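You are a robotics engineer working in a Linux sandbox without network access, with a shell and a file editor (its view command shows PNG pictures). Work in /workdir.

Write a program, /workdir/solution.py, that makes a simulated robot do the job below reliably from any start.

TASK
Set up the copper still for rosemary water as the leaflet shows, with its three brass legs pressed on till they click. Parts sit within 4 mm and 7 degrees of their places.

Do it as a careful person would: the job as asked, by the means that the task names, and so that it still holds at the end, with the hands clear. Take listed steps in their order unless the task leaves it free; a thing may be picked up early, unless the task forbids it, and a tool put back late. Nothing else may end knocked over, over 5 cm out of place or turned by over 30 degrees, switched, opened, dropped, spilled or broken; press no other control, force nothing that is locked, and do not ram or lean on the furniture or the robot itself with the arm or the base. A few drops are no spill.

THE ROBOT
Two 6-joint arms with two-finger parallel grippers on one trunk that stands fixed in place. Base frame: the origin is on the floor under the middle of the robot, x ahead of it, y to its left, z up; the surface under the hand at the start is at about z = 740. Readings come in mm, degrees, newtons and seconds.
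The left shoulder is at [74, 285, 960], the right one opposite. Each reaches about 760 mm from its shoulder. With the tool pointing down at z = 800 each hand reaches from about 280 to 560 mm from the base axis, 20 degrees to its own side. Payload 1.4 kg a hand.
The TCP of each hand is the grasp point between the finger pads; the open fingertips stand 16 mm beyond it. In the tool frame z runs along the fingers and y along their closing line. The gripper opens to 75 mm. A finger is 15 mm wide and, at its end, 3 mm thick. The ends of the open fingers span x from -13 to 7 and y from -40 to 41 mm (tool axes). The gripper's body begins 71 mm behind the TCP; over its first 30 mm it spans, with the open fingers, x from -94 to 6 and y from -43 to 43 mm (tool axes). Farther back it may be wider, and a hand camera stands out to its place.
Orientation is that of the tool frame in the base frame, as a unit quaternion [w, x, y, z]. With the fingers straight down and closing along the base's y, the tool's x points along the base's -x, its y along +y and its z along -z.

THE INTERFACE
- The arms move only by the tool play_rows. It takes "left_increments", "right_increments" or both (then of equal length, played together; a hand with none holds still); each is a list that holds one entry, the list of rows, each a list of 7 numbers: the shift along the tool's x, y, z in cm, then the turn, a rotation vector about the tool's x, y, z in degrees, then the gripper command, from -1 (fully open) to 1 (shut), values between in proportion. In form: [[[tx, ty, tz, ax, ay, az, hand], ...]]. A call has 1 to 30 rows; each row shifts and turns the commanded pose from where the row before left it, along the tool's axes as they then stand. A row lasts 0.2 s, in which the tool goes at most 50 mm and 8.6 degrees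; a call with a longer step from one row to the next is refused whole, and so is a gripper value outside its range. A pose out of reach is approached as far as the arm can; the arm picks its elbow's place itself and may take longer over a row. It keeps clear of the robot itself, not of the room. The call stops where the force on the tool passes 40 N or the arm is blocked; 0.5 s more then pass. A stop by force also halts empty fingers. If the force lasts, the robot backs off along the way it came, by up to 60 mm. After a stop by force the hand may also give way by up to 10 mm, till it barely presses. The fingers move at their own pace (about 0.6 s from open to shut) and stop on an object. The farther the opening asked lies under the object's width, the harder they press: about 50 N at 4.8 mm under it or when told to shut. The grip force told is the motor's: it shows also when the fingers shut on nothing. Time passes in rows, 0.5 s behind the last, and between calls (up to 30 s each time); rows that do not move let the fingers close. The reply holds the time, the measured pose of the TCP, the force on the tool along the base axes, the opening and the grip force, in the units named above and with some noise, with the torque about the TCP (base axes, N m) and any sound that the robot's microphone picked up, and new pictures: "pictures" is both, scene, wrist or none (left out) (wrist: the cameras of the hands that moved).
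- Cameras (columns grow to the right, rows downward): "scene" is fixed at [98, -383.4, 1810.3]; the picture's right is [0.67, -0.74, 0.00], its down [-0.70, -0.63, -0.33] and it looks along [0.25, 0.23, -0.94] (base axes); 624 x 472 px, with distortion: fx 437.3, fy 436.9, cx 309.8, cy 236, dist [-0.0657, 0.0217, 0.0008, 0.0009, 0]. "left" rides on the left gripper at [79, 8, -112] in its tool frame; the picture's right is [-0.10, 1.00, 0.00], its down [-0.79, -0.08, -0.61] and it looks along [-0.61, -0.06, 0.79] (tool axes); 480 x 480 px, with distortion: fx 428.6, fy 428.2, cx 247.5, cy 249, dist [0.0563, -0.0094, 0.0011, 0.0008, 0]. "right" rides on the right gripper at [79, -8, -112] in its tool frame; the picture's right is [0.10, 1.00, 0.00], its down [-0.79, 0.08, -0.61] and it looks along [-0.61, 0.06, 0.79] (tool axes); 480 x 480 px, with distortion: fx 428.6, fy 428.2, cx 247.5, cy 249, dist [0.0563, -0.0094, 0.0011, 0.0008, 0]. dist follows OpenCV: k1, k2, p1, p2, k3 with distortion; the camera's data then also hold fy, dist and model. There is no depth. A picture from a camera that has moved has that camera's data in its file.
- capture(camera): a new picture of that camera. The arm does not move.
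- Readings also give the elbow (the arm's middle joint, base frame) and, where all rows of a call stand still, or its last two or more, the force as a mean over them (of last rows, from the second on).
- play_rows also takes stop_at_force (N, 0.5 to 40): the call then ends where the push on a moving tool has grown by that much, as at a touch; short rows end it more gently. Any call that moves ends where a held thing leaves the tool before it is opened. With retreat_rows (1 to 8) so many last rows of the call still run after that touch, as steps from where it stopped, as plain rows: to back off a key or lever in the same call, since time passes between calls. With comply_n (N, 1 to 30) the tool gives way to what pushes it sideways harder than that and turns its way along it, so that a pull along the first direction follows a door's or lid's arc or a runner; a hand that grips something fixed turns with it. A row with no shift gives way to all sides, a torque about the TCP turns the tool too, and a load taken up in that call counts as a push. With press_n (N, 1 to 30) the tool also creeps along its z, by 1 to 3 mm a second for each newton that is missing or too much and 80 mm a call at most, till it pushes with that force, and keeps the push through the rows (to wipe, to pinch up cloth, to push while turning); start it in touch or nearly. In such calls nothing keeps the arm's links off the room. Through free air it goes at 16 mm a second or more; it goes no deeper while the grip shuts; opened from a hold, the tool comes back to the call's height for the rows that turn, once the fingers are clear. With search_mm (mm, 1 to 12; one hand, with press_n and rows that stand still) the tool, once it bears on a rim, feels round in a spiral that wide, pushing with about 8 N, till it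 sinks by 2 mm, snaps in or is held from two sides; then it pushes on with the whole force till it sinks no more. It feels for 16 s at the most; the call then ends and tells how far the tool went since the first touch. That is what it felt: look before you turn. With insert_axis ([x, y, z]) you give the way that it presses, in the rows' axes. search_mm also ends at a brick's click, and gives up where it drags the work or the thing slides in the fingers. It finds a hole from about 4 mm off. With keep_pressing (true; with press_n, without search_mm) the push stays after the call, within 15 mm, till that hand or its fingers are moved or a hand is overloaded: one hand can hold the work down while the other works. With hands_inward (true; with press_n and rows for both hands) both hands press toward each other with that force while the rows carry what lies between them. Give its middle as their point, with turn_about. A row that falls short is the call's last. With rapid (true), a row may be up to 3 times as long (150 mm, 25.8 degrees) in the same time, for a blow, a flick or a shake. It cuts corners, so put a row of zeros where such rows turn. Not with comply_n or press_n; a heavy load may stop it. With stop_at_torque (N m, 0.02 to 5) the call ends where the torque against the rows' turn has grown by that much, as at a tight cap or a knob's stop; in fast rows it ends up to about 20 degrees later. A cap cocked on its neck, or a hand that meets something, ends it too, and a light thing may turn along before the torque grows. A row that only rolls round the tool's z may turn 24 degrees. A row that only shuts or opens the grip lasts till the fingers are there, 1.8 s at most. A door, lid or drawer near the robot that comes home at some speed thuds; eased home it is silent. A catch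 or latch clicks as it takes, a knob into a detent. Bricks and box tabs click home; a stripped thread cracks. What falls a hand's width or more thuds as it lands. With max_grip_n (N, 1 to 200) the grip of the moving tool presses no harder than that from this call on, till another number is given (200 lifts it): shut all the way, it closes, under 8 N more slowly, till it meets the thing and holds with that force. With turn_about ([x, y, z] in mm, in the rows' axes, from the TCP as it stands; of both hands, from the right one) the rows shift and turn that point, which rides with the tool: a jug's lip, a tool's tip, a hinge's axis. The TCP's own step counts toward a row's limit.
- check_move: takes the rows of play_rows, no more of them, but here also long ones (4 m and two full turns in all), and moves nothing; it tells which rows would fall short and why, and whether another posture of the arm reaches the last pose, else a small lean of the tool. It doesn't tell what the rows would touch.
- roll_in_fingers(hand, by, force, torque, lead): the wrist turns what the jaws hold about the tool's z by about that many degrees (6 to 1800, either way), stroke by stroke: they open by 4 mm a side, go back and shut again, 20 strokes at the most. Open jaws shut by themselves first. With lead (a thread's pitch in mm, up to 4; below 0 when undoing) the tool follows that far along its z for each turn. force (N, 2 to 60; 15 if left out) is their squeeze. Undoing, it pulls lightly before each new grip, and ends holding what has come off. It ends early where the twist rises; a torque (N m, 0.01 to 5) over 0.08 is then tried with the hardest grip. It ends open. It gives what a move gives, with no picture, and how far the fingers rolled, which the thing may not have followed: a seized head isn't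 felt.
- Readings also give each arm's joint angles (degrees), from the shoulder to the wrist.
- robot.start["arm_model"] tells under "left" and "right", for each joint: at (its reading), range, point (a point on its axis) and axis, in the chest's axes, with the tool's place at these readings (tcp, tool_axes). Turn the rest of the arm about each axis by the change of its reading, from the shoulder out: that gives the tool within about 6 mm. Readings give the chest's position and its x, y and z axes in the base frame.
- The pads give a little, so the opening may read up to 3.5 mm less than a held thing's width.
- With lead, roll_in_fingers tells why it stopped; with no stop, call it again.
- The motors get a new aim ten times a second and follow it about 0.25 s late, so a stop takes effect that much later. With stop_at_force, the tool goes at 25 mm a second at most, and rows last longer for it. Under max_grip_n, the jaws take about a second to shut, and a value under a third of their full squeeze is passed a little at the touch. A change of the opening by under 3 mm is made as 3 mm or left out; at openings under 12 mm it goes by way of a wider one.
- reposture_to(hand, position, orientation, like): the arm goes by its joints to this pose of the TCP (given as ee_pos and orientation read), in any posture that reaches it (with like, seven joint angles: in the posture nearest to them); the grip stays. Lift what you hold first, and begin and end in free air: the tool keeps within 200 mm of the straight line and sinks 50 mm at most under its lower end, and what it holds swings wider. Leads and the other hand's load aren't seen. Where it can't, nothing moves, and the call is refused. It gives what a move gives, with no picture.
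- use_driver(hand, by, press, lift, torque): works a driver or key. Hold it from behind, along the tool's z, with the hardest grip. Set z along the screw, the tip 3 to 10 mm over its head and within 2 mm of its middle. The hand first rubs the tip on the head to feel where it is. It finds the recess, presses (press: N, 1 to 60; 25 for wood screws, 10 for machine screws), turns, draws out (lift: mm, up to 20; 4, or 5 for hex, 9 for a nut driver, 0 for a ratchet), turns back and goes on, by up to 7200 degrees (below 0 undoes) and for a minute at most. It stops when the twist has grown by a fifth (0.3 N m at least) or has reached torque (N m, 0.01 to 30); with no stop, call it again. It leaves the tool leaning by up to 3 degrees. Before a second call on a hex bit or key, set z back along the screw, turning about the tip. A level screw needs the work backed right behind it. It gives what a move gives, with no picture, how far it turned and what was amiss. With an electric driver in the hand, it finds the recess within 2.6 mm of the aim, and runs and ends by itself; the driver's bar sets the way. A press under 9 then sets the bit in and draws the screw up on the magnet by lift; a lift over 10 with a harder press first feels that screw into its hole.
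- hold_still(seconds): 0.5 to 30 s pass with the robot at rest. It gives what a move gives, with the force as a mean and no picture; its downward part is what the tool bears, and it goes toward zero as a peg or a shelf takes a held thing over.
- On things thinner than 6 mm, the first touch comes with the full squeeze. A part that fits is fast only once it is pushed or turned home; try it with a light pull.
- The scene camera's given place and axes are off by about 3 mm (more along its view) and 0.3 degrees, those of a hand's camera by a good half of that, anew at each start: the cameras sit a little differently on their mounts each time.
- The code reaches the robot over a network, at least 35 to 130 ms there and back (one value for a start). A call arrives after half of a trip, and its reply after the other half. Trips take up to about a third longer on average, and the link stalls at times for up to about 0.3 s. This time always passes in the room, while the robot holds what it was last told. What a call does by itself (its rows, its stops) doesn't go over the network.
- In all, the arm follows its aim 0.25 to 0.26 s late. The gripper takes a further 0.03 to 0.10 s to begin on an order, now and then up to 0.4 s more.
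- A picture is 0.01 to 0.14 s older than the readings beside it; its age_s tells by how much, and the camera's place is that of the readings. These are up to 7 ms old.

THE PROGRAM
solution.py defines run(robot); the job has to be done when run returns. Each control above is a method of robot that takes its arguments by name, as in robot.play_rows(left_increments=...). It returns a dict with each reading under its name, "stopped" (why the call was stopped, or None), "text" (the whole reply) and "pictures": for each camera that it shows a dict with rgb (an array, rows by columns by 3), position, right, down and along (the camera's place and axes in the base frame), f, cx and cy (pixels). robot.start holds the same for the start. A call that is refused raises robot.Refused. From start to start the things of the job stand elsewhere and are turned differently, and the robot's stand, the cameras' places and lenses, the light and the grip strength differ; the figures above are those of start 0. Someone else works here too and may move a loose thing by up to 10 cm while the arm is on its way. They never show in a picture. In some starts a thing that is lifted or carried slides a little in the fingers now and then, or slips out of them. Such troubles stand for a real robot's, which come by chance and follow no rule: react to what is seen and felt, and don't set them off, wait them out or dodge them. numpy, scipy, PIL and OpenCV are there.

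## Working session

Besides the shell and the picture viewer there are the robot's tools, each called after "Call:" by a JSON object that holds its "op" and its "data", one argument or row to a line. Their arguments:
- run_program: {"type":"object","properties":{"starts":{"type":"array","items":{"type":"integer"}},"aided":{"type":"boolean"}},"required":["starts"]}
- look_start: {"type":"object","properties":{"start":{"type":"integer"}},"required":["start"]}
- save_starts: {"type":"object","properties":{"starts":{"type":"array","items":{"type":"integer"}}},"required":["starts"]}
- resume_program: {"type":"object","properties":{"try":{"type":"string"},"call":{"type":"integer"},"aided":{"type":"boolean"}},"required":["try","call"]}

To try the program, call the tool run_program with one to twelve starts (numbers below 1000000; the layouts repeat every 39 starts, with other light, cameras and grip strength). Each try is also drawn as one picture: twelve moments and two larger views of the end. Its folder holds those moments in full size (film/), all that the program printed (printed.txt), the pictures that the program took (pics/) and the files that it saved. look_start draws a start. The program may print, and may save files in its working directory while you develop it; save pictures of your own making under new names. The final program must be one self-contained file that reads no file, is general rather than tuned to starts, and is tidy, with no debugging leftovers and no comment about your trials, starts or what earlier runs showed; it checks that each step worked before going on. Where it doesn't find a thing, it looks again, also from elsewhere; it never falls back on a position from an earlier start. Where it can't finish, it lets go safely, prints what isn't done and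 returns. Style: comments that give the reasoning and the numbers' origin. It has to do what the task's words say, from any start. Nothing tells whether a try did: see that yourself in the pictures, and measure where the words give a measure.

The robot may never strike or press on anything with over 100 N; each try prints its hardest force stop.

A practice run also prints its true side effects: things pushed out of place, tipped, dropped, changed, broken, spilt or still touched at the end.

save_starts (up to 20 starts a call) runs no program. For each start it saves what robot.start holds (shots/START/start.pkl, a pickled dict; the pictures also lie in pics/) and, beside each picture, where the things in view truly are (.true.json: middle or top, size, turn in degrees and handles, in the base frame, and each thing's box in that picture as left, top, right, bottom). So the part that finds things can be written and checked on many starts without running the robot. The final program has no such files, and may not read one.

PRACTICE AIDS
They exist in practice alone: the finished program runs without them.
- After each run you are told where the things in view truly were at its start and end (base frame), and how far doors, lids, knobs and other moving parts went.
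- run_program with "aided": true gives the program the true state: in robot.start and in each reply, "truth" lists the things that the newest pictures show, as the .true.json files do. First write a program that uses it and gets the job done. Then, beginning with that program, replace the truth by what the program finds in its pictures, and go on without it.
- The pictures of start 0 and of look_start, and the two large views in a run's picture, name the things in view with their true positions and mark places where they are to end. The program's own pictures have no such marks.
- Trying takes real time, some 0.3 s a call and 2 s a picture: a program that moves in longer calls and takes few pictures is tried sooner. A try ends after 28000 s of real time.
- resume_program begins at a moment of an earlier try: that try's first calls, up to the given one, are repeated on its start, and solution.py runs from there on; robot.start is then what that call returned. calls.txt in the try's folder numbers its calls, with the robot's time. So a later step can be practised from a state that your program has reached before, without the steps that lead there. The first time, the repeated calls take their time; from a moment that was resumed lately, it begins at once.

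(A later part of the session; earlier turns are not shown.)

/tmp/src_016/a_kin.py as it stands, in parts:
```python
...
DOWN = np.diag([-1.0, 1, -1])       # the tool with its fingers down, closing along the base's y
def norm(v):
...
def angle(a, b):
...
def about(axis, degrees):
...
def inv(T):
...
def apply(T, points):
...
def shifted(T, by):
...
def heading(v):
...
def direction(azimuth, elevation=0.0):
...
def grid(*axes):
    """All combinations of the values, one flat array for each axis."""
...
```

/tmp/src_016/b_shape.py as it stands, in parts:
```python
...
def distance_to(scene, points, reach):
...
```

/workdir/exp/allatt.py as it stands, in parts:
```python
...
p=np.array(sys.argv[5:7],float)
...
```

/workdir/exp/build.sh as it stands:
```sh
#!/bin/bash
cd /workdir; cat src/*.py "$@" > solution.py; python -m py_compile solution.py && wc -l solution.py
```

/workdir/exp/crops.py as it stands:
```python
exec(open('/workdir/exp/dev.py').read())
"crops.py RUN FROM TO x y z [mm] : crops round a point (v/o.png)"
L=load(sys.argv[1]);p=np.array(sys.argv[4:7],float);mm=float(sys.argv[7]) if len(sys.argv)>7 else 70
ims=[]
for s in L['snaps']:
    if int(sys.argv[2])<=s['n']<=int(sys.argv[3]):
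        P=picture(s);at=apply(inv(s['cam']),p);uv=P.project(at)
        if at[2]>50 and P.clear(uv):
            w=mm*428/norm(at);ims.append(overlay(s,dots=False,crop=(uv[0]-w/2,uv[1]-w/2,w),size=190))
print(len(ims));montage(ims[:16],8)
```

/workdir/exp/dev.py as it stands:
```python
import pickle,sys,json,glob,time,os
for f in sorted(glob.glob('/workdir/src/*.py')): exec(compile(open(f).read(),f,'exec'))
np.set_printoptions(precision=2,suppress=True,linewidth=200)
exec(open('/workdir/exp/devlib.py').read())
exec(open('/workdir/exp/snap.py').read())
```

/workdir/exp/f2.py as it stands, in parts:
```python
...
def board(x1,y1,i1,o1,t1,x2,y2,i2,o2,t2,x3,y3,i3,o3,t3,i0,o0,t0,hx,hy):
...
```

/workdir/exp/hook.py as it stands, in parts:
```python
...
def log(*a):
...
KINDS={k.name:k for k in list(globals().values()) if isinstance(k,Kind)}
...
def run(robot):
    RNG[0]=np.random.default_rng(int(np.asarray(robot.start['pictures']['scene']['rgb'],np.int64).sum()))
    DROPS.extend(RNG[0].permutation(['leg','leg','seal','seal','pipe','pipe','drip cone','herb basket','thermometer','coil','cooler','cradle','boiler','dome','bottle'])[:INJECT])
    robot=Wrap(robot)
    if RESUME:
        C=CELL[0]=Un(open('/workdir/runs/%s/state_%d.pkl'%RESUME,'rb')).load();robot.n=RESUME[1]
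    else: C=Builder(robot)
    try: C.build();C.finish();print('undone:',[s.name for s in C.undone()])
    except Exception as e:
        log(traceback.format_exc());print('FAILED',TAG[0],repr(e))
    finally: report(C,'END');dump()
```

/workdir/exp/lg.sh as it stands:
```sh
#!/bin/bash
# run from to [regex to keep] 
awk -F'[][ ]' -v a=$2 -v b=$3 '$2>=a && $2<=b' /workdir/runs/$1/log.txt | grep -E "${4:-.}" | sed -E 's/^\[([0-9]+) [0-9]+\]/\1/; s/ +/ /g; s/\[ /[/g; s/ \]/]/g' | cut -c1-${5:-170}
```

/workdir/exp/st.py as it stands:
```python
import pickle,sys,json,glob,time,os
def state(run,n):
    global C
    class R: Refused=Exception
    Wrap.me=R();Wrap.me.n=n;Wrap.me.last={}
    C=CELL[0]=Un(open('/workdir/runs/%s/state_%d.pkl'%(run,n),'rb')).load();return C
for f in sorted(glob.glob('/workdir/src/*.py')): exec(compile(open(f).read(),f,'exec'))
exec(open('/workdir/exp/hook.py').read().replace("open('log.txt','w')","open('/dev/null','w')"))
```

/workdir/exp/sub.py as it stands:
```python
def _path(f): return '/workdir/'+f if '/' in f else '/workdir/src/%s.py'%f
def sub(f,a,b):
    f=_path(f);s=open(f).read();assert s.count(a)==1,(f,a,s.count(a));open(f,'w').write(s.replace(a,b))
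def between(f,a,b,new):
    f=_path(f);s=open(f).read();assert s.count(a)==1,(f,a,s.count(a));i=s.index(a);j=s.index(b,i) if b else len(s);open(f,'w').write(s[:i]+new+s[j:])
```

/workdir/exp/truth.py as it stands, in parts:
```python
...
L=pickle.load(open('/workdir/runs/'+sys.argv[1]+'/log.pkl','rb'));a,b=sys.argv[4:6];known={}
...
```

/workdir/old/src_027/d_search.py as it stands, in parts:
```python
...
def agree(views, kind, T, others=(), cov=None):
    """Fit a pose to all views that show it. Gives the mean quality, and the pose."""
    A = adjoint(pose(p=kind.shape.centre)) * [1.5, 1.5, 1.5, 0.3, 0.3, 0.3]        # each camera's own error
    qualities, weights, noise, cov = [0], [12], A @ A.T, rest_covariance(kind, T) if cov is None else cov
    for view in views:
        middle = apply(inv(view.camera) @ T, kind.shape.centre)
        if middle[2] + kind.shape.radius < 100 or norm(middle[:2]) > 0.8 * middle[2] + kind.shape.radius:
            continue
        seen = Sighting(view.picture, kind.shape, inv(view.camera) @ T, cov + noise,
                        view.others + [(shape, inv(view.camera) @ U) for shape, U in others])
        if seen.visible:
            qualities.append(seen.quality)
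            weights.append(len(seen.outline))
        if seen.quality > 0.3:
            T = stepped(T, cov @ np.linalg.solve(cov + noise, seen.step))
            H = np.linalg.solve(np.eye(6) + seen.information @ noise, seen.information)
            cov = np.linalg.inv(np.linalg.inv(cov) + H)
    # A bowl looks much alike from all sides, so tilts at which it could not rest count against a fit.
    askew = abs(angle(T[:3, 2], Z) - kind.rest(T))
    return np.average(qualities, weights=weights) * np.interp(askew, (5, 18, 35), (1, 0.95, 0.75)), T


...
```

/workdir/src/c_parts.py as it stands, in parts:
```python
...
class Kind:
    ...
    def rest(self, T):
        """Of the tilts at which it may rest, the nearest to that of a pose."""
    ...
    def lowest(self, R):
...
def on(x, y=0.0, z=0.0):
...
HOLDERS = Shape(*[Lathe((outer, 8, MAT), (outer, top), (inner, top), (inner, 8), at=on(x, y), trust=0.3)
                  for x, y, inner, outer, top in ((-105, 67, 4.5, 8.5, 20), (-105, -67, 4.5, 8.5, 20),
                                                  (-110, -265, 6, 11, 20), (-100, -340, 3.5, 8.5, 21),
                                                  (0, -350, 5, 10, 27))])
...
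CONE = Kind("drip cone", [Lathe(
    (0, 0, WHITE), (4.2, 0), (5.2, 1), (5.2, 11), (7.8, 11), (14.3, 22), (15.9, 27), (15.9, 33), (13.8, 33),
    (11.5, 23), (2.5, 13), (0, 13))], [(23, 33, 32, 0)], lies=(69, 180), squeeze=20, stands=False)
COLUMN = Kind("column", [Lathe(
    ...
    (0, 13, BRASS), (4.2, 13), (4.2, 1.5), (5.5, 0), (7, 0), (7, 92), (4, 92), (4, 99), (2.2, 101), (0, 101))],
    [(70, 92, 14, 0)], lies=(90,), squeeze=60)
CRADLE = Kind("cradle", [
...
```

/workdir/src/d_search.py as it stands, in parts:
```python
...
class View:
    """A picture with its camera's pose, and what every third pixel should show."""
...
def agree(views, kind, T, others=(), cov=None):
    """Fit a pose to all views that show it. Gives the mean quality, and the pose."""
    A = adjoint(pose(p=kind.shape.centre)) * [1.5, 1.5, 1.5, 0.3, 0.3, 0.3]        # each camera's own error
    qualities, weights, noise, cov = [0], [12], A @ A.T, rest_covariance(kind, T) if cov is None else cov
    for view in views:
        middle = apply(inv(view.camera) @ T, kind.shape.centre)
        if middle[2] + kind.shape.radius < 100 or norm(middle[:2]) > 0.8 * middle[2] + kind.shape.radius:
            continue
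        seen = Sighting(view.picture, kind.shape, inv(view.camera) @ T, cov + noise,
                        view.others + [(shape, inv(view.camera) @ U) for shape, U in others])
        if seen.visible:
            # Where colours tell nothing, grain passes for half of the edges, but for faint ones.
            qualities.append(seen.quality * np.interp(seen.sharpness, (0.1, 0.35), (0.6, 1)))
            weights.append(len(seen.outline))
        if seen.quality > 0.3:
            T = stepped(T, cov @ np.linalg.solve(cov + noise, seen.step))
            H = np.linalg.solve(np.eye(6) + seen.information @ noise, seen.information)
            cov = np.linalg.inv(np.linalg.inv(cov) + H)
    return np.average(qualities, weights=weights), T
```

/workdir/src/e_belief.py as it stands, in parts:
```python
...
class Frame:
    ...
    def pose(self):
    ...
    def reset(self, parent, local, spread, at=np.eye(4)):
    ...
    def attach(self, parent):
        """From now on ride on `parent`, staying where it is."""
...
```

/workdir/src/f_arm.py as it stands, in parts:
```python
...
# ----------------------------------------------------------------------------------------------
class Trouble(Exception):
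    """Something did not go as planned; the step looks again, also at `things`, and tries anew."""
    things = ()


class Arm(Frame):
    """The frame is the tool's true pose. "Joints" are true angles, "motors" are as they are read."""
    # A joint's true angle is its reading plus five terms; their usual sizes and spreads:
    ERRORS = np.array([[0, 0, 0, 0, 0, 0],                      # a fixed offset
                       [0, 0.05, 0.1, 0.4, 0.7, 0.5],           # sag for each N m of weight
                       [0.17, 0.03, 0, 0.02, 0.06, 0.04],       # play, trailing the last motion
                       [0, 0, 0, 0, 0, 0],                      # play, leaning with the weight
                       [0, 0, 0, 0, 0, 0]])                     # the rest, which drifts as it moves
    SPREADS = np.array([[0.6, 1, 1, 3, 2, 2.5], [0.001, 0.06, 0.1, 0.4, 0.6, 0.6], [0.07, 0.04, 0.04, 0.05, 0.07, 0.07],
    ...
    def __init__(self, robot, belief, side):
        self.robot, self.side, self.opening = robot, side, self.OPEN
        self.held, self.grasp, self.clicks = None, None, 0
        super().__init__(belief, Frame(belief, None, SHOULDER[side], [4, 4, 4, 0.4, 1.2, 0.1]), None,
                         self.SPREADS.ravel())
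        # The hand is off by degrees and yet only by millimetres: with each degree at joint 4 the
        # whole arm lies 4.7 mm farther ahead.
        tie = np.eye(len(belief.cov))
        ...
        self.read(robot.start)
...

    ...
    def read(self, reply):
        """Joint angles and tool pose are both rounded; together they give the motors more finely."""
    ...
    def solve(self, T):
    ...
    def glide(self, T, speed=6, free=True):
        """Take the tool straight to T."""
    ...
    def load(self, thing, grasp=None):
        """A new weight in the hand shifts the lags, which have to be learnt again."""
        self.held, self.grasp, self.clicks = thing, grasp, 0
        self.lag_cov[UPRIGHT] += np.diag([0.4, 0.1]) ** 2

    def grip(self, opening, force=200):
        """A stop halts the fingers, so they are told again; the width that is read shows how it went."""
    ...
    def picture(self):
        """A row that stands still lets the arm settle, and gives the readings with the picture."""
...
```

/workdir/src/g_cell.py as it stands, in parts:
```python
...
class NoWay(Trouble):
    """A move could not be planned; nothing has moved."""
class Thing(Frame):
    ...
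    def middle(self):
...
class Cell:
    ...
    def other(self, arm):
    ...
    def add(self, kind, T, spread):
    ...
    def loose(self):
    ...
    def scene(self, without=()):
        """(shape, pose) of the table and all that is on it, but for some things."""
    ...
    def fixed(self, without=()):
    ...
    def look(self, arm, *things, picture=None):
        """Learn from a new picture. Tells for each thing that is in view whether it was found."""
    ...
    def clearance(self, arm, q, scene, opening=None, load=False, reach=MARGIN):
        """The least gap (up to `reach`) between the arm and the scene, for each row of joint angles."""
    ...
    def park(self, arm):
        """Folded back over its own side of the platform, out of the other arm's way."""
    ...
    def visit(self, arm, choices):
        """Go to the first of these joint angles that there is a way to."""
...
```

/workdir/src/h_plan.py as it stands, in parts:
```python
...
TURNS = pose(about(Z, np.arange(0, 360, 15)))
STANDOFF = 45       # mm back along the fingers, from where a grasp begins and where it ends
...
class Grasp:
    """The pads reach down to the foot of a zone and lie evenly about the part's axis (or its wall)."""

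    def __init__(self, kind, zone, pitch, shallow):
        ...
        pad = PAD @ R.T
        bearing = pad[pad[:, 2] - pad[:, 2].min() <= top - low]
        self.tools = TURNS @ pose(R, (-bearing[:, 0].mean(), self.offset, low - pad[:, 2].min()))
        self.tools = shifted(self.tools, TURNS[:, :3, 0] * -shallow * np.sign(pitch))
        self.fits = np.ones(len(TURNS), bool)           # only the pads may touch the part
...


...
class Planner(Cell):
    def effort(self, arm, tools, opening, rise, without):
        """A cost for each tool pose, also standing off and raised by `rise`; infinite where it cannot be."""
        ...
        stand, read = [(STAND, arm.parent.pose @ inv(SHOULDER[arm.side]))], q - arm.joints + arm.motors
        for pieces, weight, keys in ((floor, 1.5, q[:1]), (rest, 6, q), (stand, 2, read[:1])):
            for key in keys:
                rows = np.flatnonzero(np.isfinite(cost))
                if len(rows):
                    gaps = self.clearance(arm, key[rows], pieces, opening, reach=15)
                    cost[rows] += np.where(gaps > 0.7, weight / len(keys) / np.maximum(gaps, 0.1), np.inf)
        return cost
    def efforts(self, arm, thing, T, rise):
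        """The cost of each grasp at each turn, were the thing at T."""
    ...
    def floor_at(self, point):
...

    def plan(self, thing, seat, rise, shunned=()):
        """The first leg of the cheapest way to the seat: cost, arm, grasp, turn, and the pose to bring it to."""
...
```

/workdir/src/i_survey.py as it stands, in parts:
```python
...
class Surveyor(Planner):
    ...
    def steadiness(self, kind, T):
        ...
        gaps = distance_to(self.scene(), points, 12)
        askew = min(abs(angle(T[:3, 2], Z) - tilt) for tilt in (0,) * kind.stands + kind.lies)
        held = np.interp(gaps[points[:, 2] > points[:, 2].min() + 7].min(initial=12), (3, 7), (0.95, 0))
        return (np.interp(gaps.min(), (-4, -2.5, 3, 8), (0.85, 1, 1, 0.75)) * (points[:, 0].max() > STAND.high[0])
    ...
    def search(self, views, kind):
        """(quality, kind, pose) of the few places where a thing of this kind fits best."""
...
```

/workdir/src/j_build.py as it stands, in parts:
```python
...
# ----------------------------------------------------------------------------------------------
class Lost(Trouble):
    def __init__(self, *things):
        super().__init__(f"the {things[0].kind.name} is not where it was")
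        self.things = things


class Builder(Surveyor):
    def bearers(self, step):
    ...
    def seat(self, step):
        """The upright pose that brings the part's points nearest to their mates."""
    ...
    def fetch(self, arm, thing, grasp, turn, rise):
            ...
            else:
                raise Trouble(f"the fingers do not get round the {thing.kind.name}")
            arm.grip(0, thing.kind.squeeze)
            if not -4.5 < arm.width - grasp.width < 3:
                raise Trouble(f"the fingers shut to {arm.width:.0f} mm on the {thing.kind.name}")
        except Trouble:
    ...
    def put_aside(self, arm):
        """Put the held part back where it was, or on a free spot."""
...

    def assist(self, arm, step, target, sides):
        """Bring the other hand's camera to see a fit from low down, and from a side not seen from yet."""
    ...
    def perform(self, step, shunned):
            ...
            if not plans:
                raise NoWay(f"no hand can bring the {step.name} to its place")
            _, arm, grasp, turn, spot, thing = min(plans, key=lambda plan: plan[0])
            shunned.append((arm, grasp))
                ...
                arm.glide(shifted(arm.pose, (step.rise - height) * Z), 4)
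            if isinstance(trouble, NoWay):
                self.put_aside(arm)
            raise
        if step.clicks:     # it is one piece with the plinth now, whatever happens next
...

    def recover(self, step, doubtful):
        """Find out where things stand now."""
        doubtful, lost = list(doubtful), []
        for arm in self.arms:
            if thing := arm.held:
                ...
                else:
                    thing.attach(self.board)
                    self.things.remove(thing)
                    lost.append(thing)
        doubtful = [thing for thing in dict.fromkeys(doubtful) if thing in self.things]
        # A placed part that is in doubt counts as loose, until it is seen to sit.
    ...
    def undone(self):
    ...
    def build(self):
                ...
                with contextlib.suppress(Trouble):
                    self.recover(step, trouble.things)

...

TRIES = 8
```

```bash
cd /workdir && python - <<'EOF'
import json,glob,numpy as np
np.set_printoptions(precision=1,suppress=True,linewidth=200)
rows={}
for s in range(39):
    f=glob.glob('shots/%d/pics/*scene*.true.json'%s)[0];T=json.load(open(f))
    T=T if isinstance(T,list) else T.get('things',T)
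    b=[t for t in T if t['name']=='still kit board']
    if not b: continue
    b=b[0]
    if s==0: print(b)
    a=np.radians(b.get('turn',b.get('yaw',0)))
    for t in T:
        d=np.subtract(t['centre'],b['centre']);rows.setdefault(t['name'],[]).append(np.r_[d,t.get('tilt',0)])
for k,v in rows.items():
    v=np.array(v);print(k,len(v),np.median(v,0),v.std(0))
EOF
```

```text
still plinth 4 [35.  0. 10.  0.] [29.   2.2  0.   0. ]
copper boiler 4 [ 95. 222.  29.   0.] [10.   5.6  0.   0. ]
red seal 8 [-38.5 289.   -1.    0. ] [48.3 66.   0.3  4.6]
copper column 4 [163.5 324.5  23.    7.5] [58.7 32.6  5.7 37.3]
copper dome 4 [ 34.5 431.   17.    7.5] [39.8 28.8  4.  52.3]
blue bottle 2 [ -91. -209.   21.    0.] [7. 9. 0. 0.]
drip cone 2 [ -13. -423.    2.    0.] [15.  6.  0.  0.]
cooler cradle 4 [  88. -237.    2.    0.] [22.1 11.5  0.   0. ]
copper cooler 4 [  91.  -396.5   23.     6.5] [56.5 15.4  1.   7. ]
arched pipe 4 [-105.    0.   31.    0.] [0. 0. 0. 0.]
dial thermometer 3 [  69. -384.    9.    0.] [126.1  58.    3.8   0. ]
brass leg 12 [ -25. -236.   44.    0.] [ 0.  37.6  0.   0. ]
still kit board 4 [0. 0. 0. 0.] [0. 0. 0. 0.]
herb basket 3 [-112.  232.   26.    0.] [4.2 7.5 0.  0. ]
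copper coil 2 [ -87.5 -385.5   37.     0. ] [45.5 26.5  4.   0. ]
```

```bash
cd /workdir && cat > /tmp/h.py <<'EOF'
exec(open('/workdir/exp/dev.py').read())
for d in sorted(glob.glob('/workdir/runs/02[0567]_start*')):
    try: L=pickle.load(open(d+'/log.pkl','rb'))
    except Exception: continue
    S=[s for s in L['snaps'] if s['tag']!='survey']
    if not S: continue
    th=S[0]['things'];B=dict(th)['board'];tr={t['name']:t for t in L['truth']}
    tb=tr.get('still kit board')
    print(d.split('/')[-1],'B',B[:3,3].round(),'%.1f'%heading(B[:3,0]),tb and np.round(tb['centre']),*['%s %s'%(k[:4],apply(inv(B),T[:3,3]).round()) for k,T in th if k in('drip cone','coil','thermometer','pipe')])
EOF
python /tmp/h.py
```

```text
020_start14 B [455. -93. 740.] -0.5 None coil [ 159. -377.    6.] drip [ -71. -272.   10.] pipe [-105.   -1.   11.] ther [   7. -424.   -0.]
020_start23 B [403.  14. 740.] 0.1 None drip [ -48. -401.    8.] pipe [-104.   -1.   11.] coil [  39. -428.   28.] ther [-164. -392.    1.]
020_start3 B [ 359. -134.  740.] 0.5 None drip [ -84. -272.    9.] pipe [-107.   -2.   11.] coil [ -65. -411.    1.] ther [ 124. -436.   -2.]
020_start30 B [454. -46. 740.] -0.1 None drip [ -65. -326.   11.] pipe [-103.    3.   11.] coil [-158. -322.   12.] ther [ 132. -432.    1.]
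020_start35 B [354.  64. 740.] 0.3 None pipe [-105.   -2.   10.] drip [ -60. -267.   14.] coil [ -66. -400.   30.] ther [  57. -403.   -0.]
020_start7 B [ 456. -138.  740.] -0.3 [ 458. -140.  754.] drip [-124. -421.    2.] pipe [-104.   -0.   11.] coil [-104. -327.    9.] ther [-157. -275.    7.]
025_start103 B [406.  64. 740.] -0.2 [408.  60. 754.] drip [ -98. -317.   10.] coil [ 131. -491.   21.] pipe [-104.   -1.   11.] ther [ -89. -395.    7.]
025_start105 B [403.  11. 740.] 0.1 None drip [ -83. -430.    1.] pipe [-105.   -2.   11.] coil [-145. -410.    2.] ther [ -17. -340.   22.]
025_start110 B [456. -38. 740.] -0.3 None drip [-167. -362.    2.] pipe [-105.   -1.   11.] ther [ -69. -419.   -1.] coil [ -96. -327.    8.]
025_start114 B [357. -85. 740.] 0.3 None drip [ 167. -380.    1.] pipe [-105.   -2.   11.] coil [   2. -432.    0.] ther [ -54. -368.    8.]
025_start116 B [406. -88. 740.] 0.4 None drip [  72. -425.    1.] coil [ -69. -417.   21.] pipe [-105.    2.   11.] ther [ -10. -323.    6.]
026_start122 B [357.  56. 740.] -0.3 None drip [ -29. -429.    1.] pipe [-106.    1.   11.] ther [-125. -363.    9.] coil [ -43. -362.    9.]
026_start123 B [408. -88. 740.] 0.2 None drip [ -93. -293.   10.] coil [  22. -390.    8.] pipe [-104.    1.   11.] ther [ -96. -360.    7.]
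026_start148 B [ 400. -145.  740.] -0.0 None drip [ -51. -424.    1.] coil [ 156. -330.    9.] pipe [-104.    2.   11.] ther [-144. -418.   -1.]
026_start150 B [354. -89. 740.] 0.2 [358. -90. 754.] drip [ -83. -412.    1.] pipe [-104.    0.   11.] ther [-149. -295.   10.] coil [  23. -383.    7.]
026_start151 B [405.  57. 740.] -0.1 None drip [  14. -427.    3.] pipe [-104.   -1.   10.] ther [ -60. -429.    1.] coil [-171. -272.   -1.]
026_start154 B [507. -34. 740.] 0.4 None drip [-150. -266.   10.] pipe [-104.   -0.   11.] coil [  22. -413.    1.] ther [ -92. -399.   11.]
027_start80 B [358. -92. 740.] -0.2 None drip [  77. -346.    9.] pipe [-105.   -0.   11.] coil [ -77. -296.    8.] ther [ 144. -394.    7.]
027_start82 B [357.  11. 740.] 0.2 [358.  10. 754.] drip [   2. -418.    1.] pipe [-104.   -1.   11.] ther [  70. -387.    8.] coil [-166. -280.    0.]
027_start86 B [456. -34. 740.] 0.1 None drip [ -49. -408.    2.] pipe [-104.   -1.   11.] ther [  64. -285.    8.] coil [  21. -407.   -0.]
027_start91 B [456. -39. 740.] -0.4 None drip [ -52. -346.   10.] pipe [-104.   -0.   11.] ther [  45. -310.    7.] coil [ -62. -413.    1.]
027_start94 B [466. -84. 740.] 0.4 None drip [-158. -390.    9.] pipe [-105.   -2.   11.] coil [-138. -279.    7.] ther [ -51. -332.    6.]
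```

```bash
cd /workdir && python - <<'EOF'
exec(open('/workdir/exp/sub.py').read())
sub('i_survey','''        askew = min(abs(angle(T[:3, 2], Z) - tilt) for tilt in (0,) * kind.stands + kind.lies)
''','''        askew = abs(angle(T[:3, 2], Z) - kind.rest(T))
''')
sub('d_search','(0.1, 0.35), (0.6, 1)','(0.12, 0.3), (0.65, 1)')
EOF
(python exp/surv.py 026_start122 026_start148 > /tmp/a.txt 2>&1 &  python exp/surv.py 025_start103 025_start114 > /tmp/b.txt 2>&1; wait); cat /tmp/a.txt /tmp/b.txt;python exp/srch.py 027_start94 1114 1139 thermometer 0; python exp/srch.py 027_start91 700 740 thermometer 0
```

```text
026_start122 boil 61/00 bott 65/23 seal 60,59/00 drip 64/41 colu /30 herb 43/00 dome 66(0.96)/34 leg 72,70,66/10 crad 63/00 cool 66/59 coil 60/00 pipe 64/02 ther 67/47
026_start148 boil 67/00 bott 75/26 seal 66,62/00 drip 77/47 colu 64(0.85)/31 herb 53/00 dome 65(0.91)/00 leg 75,73,73/05 crad /70 cool 69/64 coil 79/00 pipe 67/00 ther 74/56
025_start103 boil 69/00 bott 71/30 seal 63,61/00 drip 82/64 colu 64/29 herb 47/18 dome 71/00 leg 77,77,77/10 crad 68/00 cool 72/65 coil 75/00 pipe 67/00 ther 72/48
025_start114 boil 68/00 bott 73/34 seal 66,63/00 drip 58/45 colu 66(0.94)/49 herb 56/00 dome 64/36 leg 76,75,74/14 crad 43/64 cool 65/52 coil 57/00 pipe 68/00 ther 69/41
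8 76 [1118, 1121, 1124, 1127, 1130, 1133, 1136, 1139]
[(0.57, [422.0, -338.0, 762.0], 179, 1.0), (0.52, [416.0, -338.0, 765.0], 8, 0.99), (0.46, [422.0, -344.0, 758.0], 46, 1.0), (0.45, [421.0, -340.0, 763.0], 25, 0.96), (0.44, [429.0, -336.0, 759.0], 63, 0.89), (0.43, [421.0, -336.0, 767.0], 37, 0.88)]
10 177 [705, 709, 714, 719, 722, 725, 728, 731, 734, 737]
[(0.61, [489.0, -372.0, 761.0], 90, 1.0), (0.41, [491.0, -390.0, 763.0], 91, 1.0), (0.27, [484.0, -377.0, 761.0], 9, 0.98), (0.26, [481.0, -376.0, 761.0], 39, 1.0)]
```

```bash
cd /workdir && cat > /tmp/p.py <<'EOF'
exec(open('/workdir/exp/st.py').read())
C=state('027_start91',847)
step=C.undone()[0];print(step.name)
for t in C.loose(): print(t.kind.name,t.middle.round(),'%.0f'%angle(t.pose[:3,2],Z),'%.0f'%heading(t.pose[:3,2]))
for t in C.loose():
    if t.kind is step.kind:
        try: p=C.plan(t,C.seat(step),step.rise);print(p[0],p[1].side,p[2].pitch,p[3],p[4] is not None)
        except NoWay as e: print(e)
EOF
python /tmp/p.py; ls runs/027_start91/state* | tr '\n' ' '; exp/lg.sh 027_start91 600 900 'plan|TROUBLE|INJECT'
```

```text
leg 3
cooler [ 494. -472.  770.] 1 15
cradle [ 538. -243.  756.] 0 39
pipe [353. -38. 785.] 0 -17
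thermometer [ 485. -352.  768.] 26 154
coil [ 392. -451.  787.] 0 32
leg [ 501. -297.  754.] 90 -29
no hand can bring the leg to its place
runs/027_start91/state_184.pkl runs/027_start91/state_227.pkl runs/027_start91/state_276.pkl runs/027_start91/state_321.pkl runs/027_start91/state_372.pkl runs/027_start91/state_422.pkl runs/027_start91/state_470.pkl runs/027_start91/state_514.pkl runs/027_start91/state_570.pkl runs/027_start91/state_624.pkl runs/027_start91/state_681.pkl runs/027_start91/state_734.pkl runs/027_start91/state_789.pkl runs/027_start91/state_847.pkl 624 plan dome 4.78 left 30 16 1 False [419.35 396.05 770.12]
681 plan leg 1 4.42 right 10 14 0 False [430.8 -275.3 798.63]
697 INJECT leg [439.4 -279.26 893.88]
700 TROUBLE injected
734 plan leg 1 4.63 right 30 14 0 False [430.57 -321.19 798.76]
789 plan leg 2 4.44 right 20 14 1 False [431.15 -229.14 798.34]
847 TROUBLE no hand can bring the leg 3 to its place
847 TROUBLE no hand can bring the leg 3 to its place
847 TROUBLE no hand can bring the leg 3 to its place
847 TROUBLE no hand can bring the leg 3 to its place
847 TROUBLE no hand can bring the leg 3 to its place
847 TROUBLE no hand can bring the leg 3 to its place
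847 TROUBLE no hand can bring the leg 3 to its place
847 TROUBLE no hand can bring the leg 3 to its place
```

```bash
cd /workdir && python - <<'EOF'
exec(open('/workdir/exp/sub.py').read())
sub('h_plan','''        for pieces, weight, keys in ((floor, 1.5, q[:1]), (rest, 6, q), (stand, 2, read[:1])):
''','''        # Fingertips may graze the floor: a thin thing that lies there leaves them no choice.
        for pieces, weight, graze, keys in ((floor, 2, 2, q[:1]), (rest, 6, 0, q), (stand, 2, 0, read[:1])):
''')
sub('h_plan','''                    gaps = self.clearance(arm, key[rows], pieces, opening, reach=15)
''','''                    gaps = self.clearance(arm, key[rows], pieces, opening, reach=15) + graze
''')
EOF
python /tmp/p.py | tail -1
cat > exp/mc.py <<'EOF'
exec(open('/workdir/exp/st.py').read())
"mc.py N kinds.. : is there a plan for things dropped at random?"
rng=np.random.default_rng(int(os.environ.get('SEED',0)));N=int(sys.argv[1])
runs=['026_start122','026_start123','026_start148','026_start150','026_start151','026_start154','025_start103','025_start114']
index={}
for r in runs:
    for f in glob.glob('/workdir/runs/%s/state_*.pkl'%r):
        n=int(f.split('_')[-1][:-4]);C=state(r,n);index.setdefault(C.undone()[0].kind.name,[]).append((r,n))
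for name in sys.argv[2:]:
    K=KINDS[name];res={}
    for tilt in (K.lies or (0,)):
      for i in range(N):
        r,n=index[name][rng.integers(len(index[name]))];C=state(r,n);step=C.undone()[0]
        t=[t for t in C.loose() if t.kind is K][0];seat=C.seat(step);home=t.middle
        while True:
            s=rng.uniform(-0.1,1);p=home+s*(seat[:3,3]-home)+np.r_[rng.normal(0,45,2),0]
            R=about(Z,rng.uniform(0,360))@about(X,tilt)
            T=pose(R,np.r_[(p-R@K.shape.centre)[:2],C.floor_at(p)-K.lowest(R)]);pts=apply(T,K.shape.corners[::3])
            if distance_to(C.scene((t,)),pts,5).min()>-0.6 and pts[:,0].min()>190: break
        t.reset(None,T,np.ones(6));t0=time.process_time()
        try: P=C.plan(t,seat,step.rise);txt='%.0f'%P[0]
        except NoWay:
            near=sorted((distance_to([(o.shape,o.pose)],pts,99).min(),o.kind.name) for o in C.things if o not in(t,C.board))[:2]
            txt='NO[%s %d %s z%.0f %s]'%(r[-3:],n,p[:2].round(),C.floor_at(p),' '.join('%s%.0f'%(b[:4],a) for a,b in near))
        res.setdefault(tilt,[]).append(txt)
      print(name,tilt,' '.join(res[tilt]),'(%.0fs)'%(time.process_time()-t0),flush=True)
EOF
(timeout 560 python exp/mc.py 10 leg "drip cone" seal cradle "herb basket" > /tmp/a.txt 2>&1 & timeout 560 python exp/mc.py 10 pipe thermometer coil bottle > /tmp/b.txt 2>&1; wait); cat /tmp/a.txt /tmp/b.txt
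```

```text
16.93631570210741 right 100 18 True
leg 90 18 NO[154 693 [685.  26.] z740 plin7 bott64] NO[151 850 [ 433. -137.] z748 plin2 crad7] NO[114 799 [ 369. -199.] z768 plin1 bott10] 9 7 18 10 9 8 (4s)
drip cone 69 6 7 6 7 NO[103 389 [ 403. -135.] z748 leg5 leg14] 7 5 6 9 NO[103 389 [ 395. -136.] z748 leg-0 leg11] (3s)
drip cone 180 NO[103 389 [436. -45.] z768 plin-0 bott10] NO[123 331 [ 423. -338.] z748 crad7 leg19] NO[154 321 [641.  71.] z768 plin2 bott28] NO[148 317 [ 435. -254.] z768 plin2 bott14] NO[114 473 [ 436. -241.] z748 plin3 crad18] NO[154 321 [ 387. -205.] z748 leg76 pipe81] NO[150 394 [ 377. -264.] z748 crad18 leg26] NO[122 438 [ 396. -109.] z748 plin13 crad29] NO[154 321 [ 365. -198.] z748 pipe80 leg99] NO[154 321 [ 316. -169.] z740 pipe88 boil99] (2s)
seal 0 5 5 5 5 5 5 5 5 5 5 (0s)
cradle 0 5 5 5 5 5 5 6 5 5 5 (0s)
herb basket 90 12 6 6 8 8 6 6 6 8 6 (0s)
herb basket 112 14 12 9 14 13 13 8 8 13 13 (5s)
pipe 90 10 NO[154 950 [485. -49.] z748 plin0 leg21] NO[151 1047 [534.  -3.] z768 plin1 leg14] 10 NO[154 950 [375. -88.] z748 boil99 bott99] 11 NO[114 1037 [355. -91.] z768 plin1 leg6] NO[114 1037 [267. -62.] z748 plin24 boil51] 9 9 (0s)
thermometer 90 6 6 7 6 6 12 6 10 6 6 (0s)
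thermometer 40 7 9 6 5 5 5 5 5 NO[151 1131 [491.  39.] z768 plin1 boil19] 9 (3s)
thermometer 180 NO[148 946 [ 269. -534.] z748 boil99 bott99] NO[148 946 [ 273. -477.] z748 boil99 bott99] NO[150 1066 [ 329. -228.] z748 plin19 leg48] NO[123 954 [ 304. -381.] z748 boil99 bott99] NO[114 1095 [ 290. -159.] z748 plin23 leg47] NO[148 946 [ 303. -287.] z748 plin54 boil99] NO[122 1087 [ 415. -108.] z748 plin11 leg37] NO[114 1095 [ 356. -287.] z748 plin50 leg73] NO[123 954 [ 439. -254.] z748 plin17 leg33] NO[150 1066 [ 259. -248.] z748 plin61 boil99] (3s)
coil 90 13 7 13 6 8 6 7 7 9 7 (0s)
bottle 90 8 7 8 10 NO[122 298 [258.  20.] z748 pipe7 boil99] 14 NO[114 379 [339. -24.] z768 boil-0 plin1] 14 9 6 (0s)
```

```bash
cd /workdir && python - <<'EOF'
exec(open('/workdir/exp/sub.py').read())
sub('h_plan','''        bearing = pad[pad[:, 2] - pad[:, 2].min() <= top - low]
        self.tools = TURNS @ pose(R, (-bearing[:, 0].mean(), self.offset, low - pad[:, 2].min()))
''','''        height = low - pad[:, 2].min() if abs(pitch) <= 100 else top - pad[:, 2].max()
        bearing = pad[abs(pad[:, 2] + height - (low + top) / 2) <= (top - low) / 2 + 1e-6]
        self.tools = TURNS @ pose(R, (-bearing[:, 0].mean(), self.offset, height))
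''')
sub('h_plan','"""The pads reach down to the foot of a zone and lie evenly','"""The pads reach to the far end of a zone and lie evenly')
sub('c_parts','[(70, 92, 14, 0)], lies=(90,), squeeze=60)','[(70, 92, 14, 0), (42, 64, 14, 0), (14, 36, 14, 0)], lies=(90,), squeeze=60)')
EOF
(timeout 560 python exp/mc.py 12 leg "drip cone" column dome cooler > /tmp/a.txt 2>&1 & timeout 560 python exp/mc.py 12 pipe thermometer bottle > /tmp/b.txt 2>&1; wait); cat /tmp/a.txt /tmp/b.txt
```

```text
leg 90 18 NO[154 693 [685.  26.] z740 plin7 bott64] 10 28 9 7 17 10 8 8 9 18 (10s)
drip cone 69 NO[123 331 [ 359. -301.] z748 leg4 leg5] 12 NO[103 389 [ 403. -135.] z748 leg5 leg14] 7 5 6 9 NO[103 389 [ 395. -136.] z748 leg-0 leg11] 14 6 8 7 (0s)
drip cone 180 NO[114 473 [ 436. -241.] z748 plin3 crad18] NO[114 473 [ 375. -375.] z748 leg20 crad41] NO[150 394 [ 377. -264.] z748 crad18 leg26] NO[122 438 [ 396. -109.] z748 plin13 crad29] 17 NO[154 321 [ 316. -169.] z740 pipe88 boil99] NO[114 473 [ 547. -462.] z740 cool45 boil99] NO[150 394 [ 275. -255.] z748 leg39 plin62] NO[151 375 [ 532. -102.] z748 plin9 crad20] NO[114 473 [ 610. -464.] z740 boil99 bott99] NO[154 321 [488. -45.] z748 plin39 pipe75] NO[114 473 [ 486. -429.] z748 cool3 crad54] (4s)
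column 90 8 7 7 7 10 8 8 7 6 6 6 7 (0s)
column 180 NO[114 518 [533.  24.] z740 plin52 boil77] 15 14 14 14 14 14 14 14 15 14 14 (8s)
dome 125 15 10 9 15 15 10 15 15 16 8 9 12 (3s)
dome 72 7 6 6 6 6 6 6 6 6 5 6 6 (0s)
cooler 90 7 8 9 6 6 7 8 6 11 9 7 NO[123 807 [ 504. -136.] z768 plin2 bott6] (9s)
cooler 180 14 14 14 14 14 14 13 14 14 14 14 13 (10s)
pipe 90 10 NO[154 950 [485. -49.] z748 plin0 leg21] NO[151 1047 [534.  -3.] z768 plin1 leg14] 10 NO[154 950 [375. -88.] z748 boil99 bott99] 11 NO[114 1037 [355. -91.] z768 plin1 leg6] NO[114 1037 [267. -62.] z748 plin24 boil51] 9 9 NO[148 875 [ 265. -209.] z748 plin50 boil99] 10 (0s)
thermometer 90 6 14 6 7 6 10 6 6 14 14 9 6 (0s)
thermometer 40 5 5 5 5 NO[151 1131 [491.  39.] z768 plin1 boil19] 9 5 8 5 6 5 5 (0s)
thermometer 180 14 15 14 15 16 15 14 15 14 15 15 15 (2s)
bottle 90 15 13 7 8 7 8 12 12 10 6 13 10 (5s)
```

```bash
cd /workdir && ls runs/027_start80/state* | tr '\n' ' '; cat > /tmp/p.py <<'EOF'
exec(open('/workdir/exp/st.py').read())
src=open('/workdir/exp/dev.py').read().split('\n',2)[2];exec(src)
L=load('027_start80');S=[s for s in L['snaps'] if 371<=s['n']<=396]
n=max(int(f.split('_')[-1][:-4]) for f in glob.glob('/workdir/runs/027_start80/state_*.pkl'))
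C=state('027_start80',n);step=C.undone()[0];print(n,step.name)
for t in list(C.loose()):
    if t.kind is CONE: print('old',t.middle);C.things.remove(t)
V=[View(picture(s),s['cam'],C.fixed()) for s in S]
q,_,T=max(C.search(V,CONE),key=lambda f:f[0]);t=C.add(CONE,T,np.ones(6))
for o in C.loose(): print(o.kind.name,o.middle.round(),'%.0f'%angle(o.pose[:3,2],Z))
try: p=C.plan(t,C.seat(step),step.rise);print(p[0],p[1].side,p[2].pitch,p[3],p[4] is not None)
except NoWay as e: print(e)
EOF
python /tmp/p.py; python exp/crops.py 027_start80 371 396 447 -328 764 130
```

```text
runs/027_start80/state_1078.pkl runs/027_start80/state_1428.pkl runs/027_start80/state_1546.pkl runs/027_start80/state_203.pkl runs/027_start80/state_251.pkl runs/027_start80/state_294.pkl runs/027_start80/state_344.pkl runs/027_start80/state_719.pkl 1546 drip cone
old [ 142.89 -224.14  752.83]
leg [ 332. -284.  798.] 1
column [334. 334. 770.] 0
cradle [ 455. -316.  756.] 0
leg [ 332. -376.  798.] 0
dome [438. 324. 773.] 17
cooler [ 346. -525.  773.] 1
pipe [253. -93. 785.] 1
seal [345. 252. 753.] 1
leg [ 335. -329.  797.] 0
coil [ 279. -387.  794.] 1
thermometer [ 493. -488.  760.] 21
herb basket [236. 162. 779.] 1
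drip cone [ 447. -328.  764.] 71
7.016216981970317 right 50 18 False
5
```

View /workdir/v/o.png

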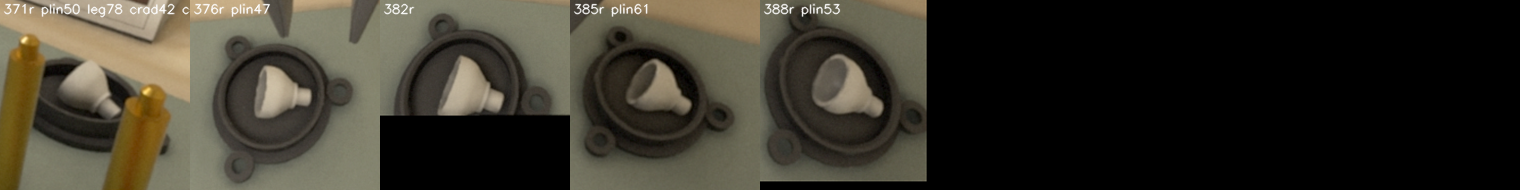

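```bash
cd /workdir && python - <<'EOF'
exec(open('/workdir/exp/sub.py').read())
between('f_arm','class Trouble(Exception):','class Arm(Frame)','''class Trouble(Exception):
    """Something did not go as planned. Before the next try, `doubtful` things are looked at again
    and `mistaken` ones are searched for anew."""

    def __init__(self, text, doubtful=(), mistaken=()):
        super().__init__(text)
        self.doubtful, self.mistaken = list(doubtful), list(mistaken)


''')
between('j_build','class Lost(Trouble):','class Builder','''class Lost(Trouble):
    def __init__(self, *things):
        super().__init__(f"the {things[0].kind.name} is not where it was", doubtful=things)


''')
sub('j_build','''raise Trouble(f"the fingers do not get round the {thing.kind.name}")''','''raise Trouble(f"the fingers do not get round the {thing.kind.name}", mistaken=[thing])''')
sub('j_build','''raise Trouble(f"the fingers shut to {arm.width:.0f} mm on the {thing.kind.name}")''','''raise Trouble(f"the fingers shut to {arm.width:.0f} mm on the {thing.kind.name}", mistaken=[thing])''')
sub('j_build','''                raise NoWay(f"no hand can bring the {step.name} to its place")
''','''                self.sweep(loose[0])
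                raise Trouble(f"no hand can bring the {step.name} to its place", mistaken=loose[:1])
''')
sub('j_build','''            if isinstance(trouble, NoWay):
                self.put_aside(arm)
''','''            arm.failures += 1
            if isinstance(trouble, NoWay) or arm.failures > 2:      # another grasp may do better
                self.put_aside(arm)
''')
sub('f_arm','''        self.held, self.grasp, self.clicks = None, None, 0
''','''        self.held, self.grasp, self.clicks, self.failures = None, None, 0, 0
''')
sub('f_arm','''        self.held, self.grasp, self.clicks = thing, grasp, 0
''','''        self.held, self.grasp, self.clicks, self.failures = thing, grasp, 0, 0
''')
sub('j_build','''    def recover(self, step, doubtful):
        """Find out where things stand now."""
        doubtful, lost = list(doubtful), []
''','''    def recover(self, step, trouble):
        """Find out where things stand now."""
        doubtful, lost = trouble.doubtful, trouble.mistaken
''')
sub('j_build','''                    thing.attach(self.board)
                    self.things.remove(thing)
                    lost.append(thing)
''','''                    thing.attach(self.board)
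                    lost.append(thing)
        self.things = [thing for thing in self.things if thing not in lost]
''')
sub('j_build','self.recover(step, trouble.things)','self.recover(step, trouble)')
sub('j_build','TRIES = 8','TRIES = 12')
sub('j_build','''    def assist(self''','''    def sweep(self, thing):
        """Push a part that no grasp gets round into the open, with the tips of the shut fingers."""
        for arm, start, end in self.sweeps(thing):
            self.park(self.other(arm))
            arm.grip(0, 10)
            start, end = inv(thing.pose) @ start, inv(thing.pose) @ end
            if self.visit(arm, [arm.solve(thing.pose @ start @ on(0, 0, -STANDOFF))]):
                self.look(arm, thing)
                try:
                    arm.glide(thing.pose @ start, 4)
                    arm.glide(thing.pose @ end, 3, False)
                finally:
                    arm.glide(arm.pose @ on(0, 0, -STANDOFF))
                return

    def assist(self''')
sub('h_plan','''    def plan(self, thing''','''    def sweeps(self, thing):
        """(arm, first and last pose of the tool) for pushing a thing to where it can be grasped, best first."""
        points = apply(thing.pose, thing.shape.corners[::3])
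        floor = points[:, 2].min()
        others = self.scene((thing, self.board))[:-1] + [(HOLDERS, self.board.pose)]
        ways = []
        for way, length in itertools.product(direction(np.arange(0, 360, 15)), (40, 80)):
            passed = points[points[:, 2] > floor + 2] + np.arange(8, length + 1, 8)[:, None, None] * way
            end = shifted(thing.pose, length * way + (self.floor_at(thing.middle + length * way) - floor) * Z)
            if distance_to(others, passed, 5).min() > -1:
                ways.append((min(self.efforts(arm, thing, end, 30).min() for arm in self.arms) + length / 80, length, way))
        yaw, pitch, aside = grid(np.arange(0, 360, 20), (-20, 0, 20), (-4, 0, 4))
        for cost, length, way in sorted(ways, key=lambda way: way[0]):
            # The fingertips (15 mm beyond the TCP) start 10 mm behind its hindmost part, 4 mm over the floor.
            behind = points[points @ way < (points @ way).min() + 4].mean(0) - 12 * way
            tips = np.r_[behind[:2], floor + 4] + aside[:, None] * np.cross(Z, way)
            tools = pose(about(Z, yaw) @ about(Y, -pitch) @ DOWN, tips) @ on(0, 0, -15)
            for arm in self.arms:
                costs = cost + self.effort(arm, tools, 0, 30, ()) + abs(aside) / 4
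                for share in (0.3, 0.65, 1):
                    costs += self.effort(arm, shifted(tools, share * (length + 10) * way), 0, 0, (thing,))
                if np.isfinite(costs.min()):
                    yield arm, tools[costs.argmin()], shifted(tools[costs.argmin()], (length + 10) * way)

    def plan(self, thing''')
sub('c_parts','lies=(69, 180), squeeze=20','lies=(88, 69, 180), squeeze=20')
sub('exp/mc.py',"""txt='NO[%s""","""t1=time.process_time();sw=next(C.sweeps(t),None);txt='NO' if sw is None else 'SW(%.0f,%.0fs)'%(norm((sw[2]-sw[1])[:3,3]),time.process_time()-t1);txt+='[%s""")
EOF
(timeout 560 python exp/mc.py 14 leg "drip cone" > /tmp/a.txt 2>&1 & timeout 560 python exp/mc.py 24 pipe bottle > /tmp/b.txt 2>&1; wait); cat /tmp/a.txt /tmp/b.txt
```

```text
leg 90 18 NO[154 693 [685.  26.] z740 plin7 bott64] 10 28 9 7 17 10 8 8 9 18 10 7 (0s)
drip cone 88 12 8 10 11 NO[103 389 [ 395. -136.] z748 leg-0 leg15] 8 7 10 10 12 18 6 12 6 (0s)
drip cone 69 6 6 9 6 8 15 7 8 6 9 6 6 5 6 (0s)
drip cone 180 15 21 16 SW(50,1s)[103 389 [399. -99.] z748 leg10 plin12] 16 15 20 16 15 17 22 16 18 15 (2s)
pipe 90 10 SW(50,0s)[154 950 [485. -49.] z748 plin0 leg21] NO[151 1047 [534.  -3.] z768 plin1 leg14] 10 SW(50,0s)[154 950 [375. -88.] z748 boil99 bott99] 11 NO[114 1037 [355. -91.] z768 plin1 leg6] SW(90,1s)[114 1037 [267. -62.] z748 plin24 boil51] 9 9 SW(50,1s)[148 875 [ 265. -209.] z748 plin50 boil99] 10 NO[103 929 [454.  48.] z768 plin1 boil6] SW(90,0s)[154 950 [477.  10.] z748 plin4 leg63] 11 10 8 NO[151 1047 [442.  -7.] z768 plin1 bott9] 8 SW(50,0s)[150 1011 [ 287. -221.] z748 plin21 leg67] SW(50,1s)[123 904 [284.   1.] z748 plin59 boil86] NO[123 904 [ 437. -111.] z768 leg-0 plin1] 9 SW(50,1s)[123 904 [ 417. -172.] z768 plin1 leg8] (1s)
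bottle 90 10 16 10 9 17 7 13 7 7 15 6 11 13 9 14 15 8 11 8 10 6 NO[150 249 [ 249. -128.] z748 pipe2 plin64] NO[150 293 [ 208. -132.] z748 pipe23 boil99] 16 (6s)
```

```bash
cd /workdir && sed -i "s/\['leg','leg','seal','seal','pipe','pipe','drip cone','herb basket','thermometer','coil','cooler','cradle','boiler','dome','bottle'\]/['leg','leg','leg','seal','pipe','pipe','drip cone','drip cone','herb basket','thermometer','thermometer','coil','coil','cooler','cradle','boiler','dome','bottle','column']/" exp/hook.py && exp/build.sh exp/hook.py
```

```text
2311 solution.py
```

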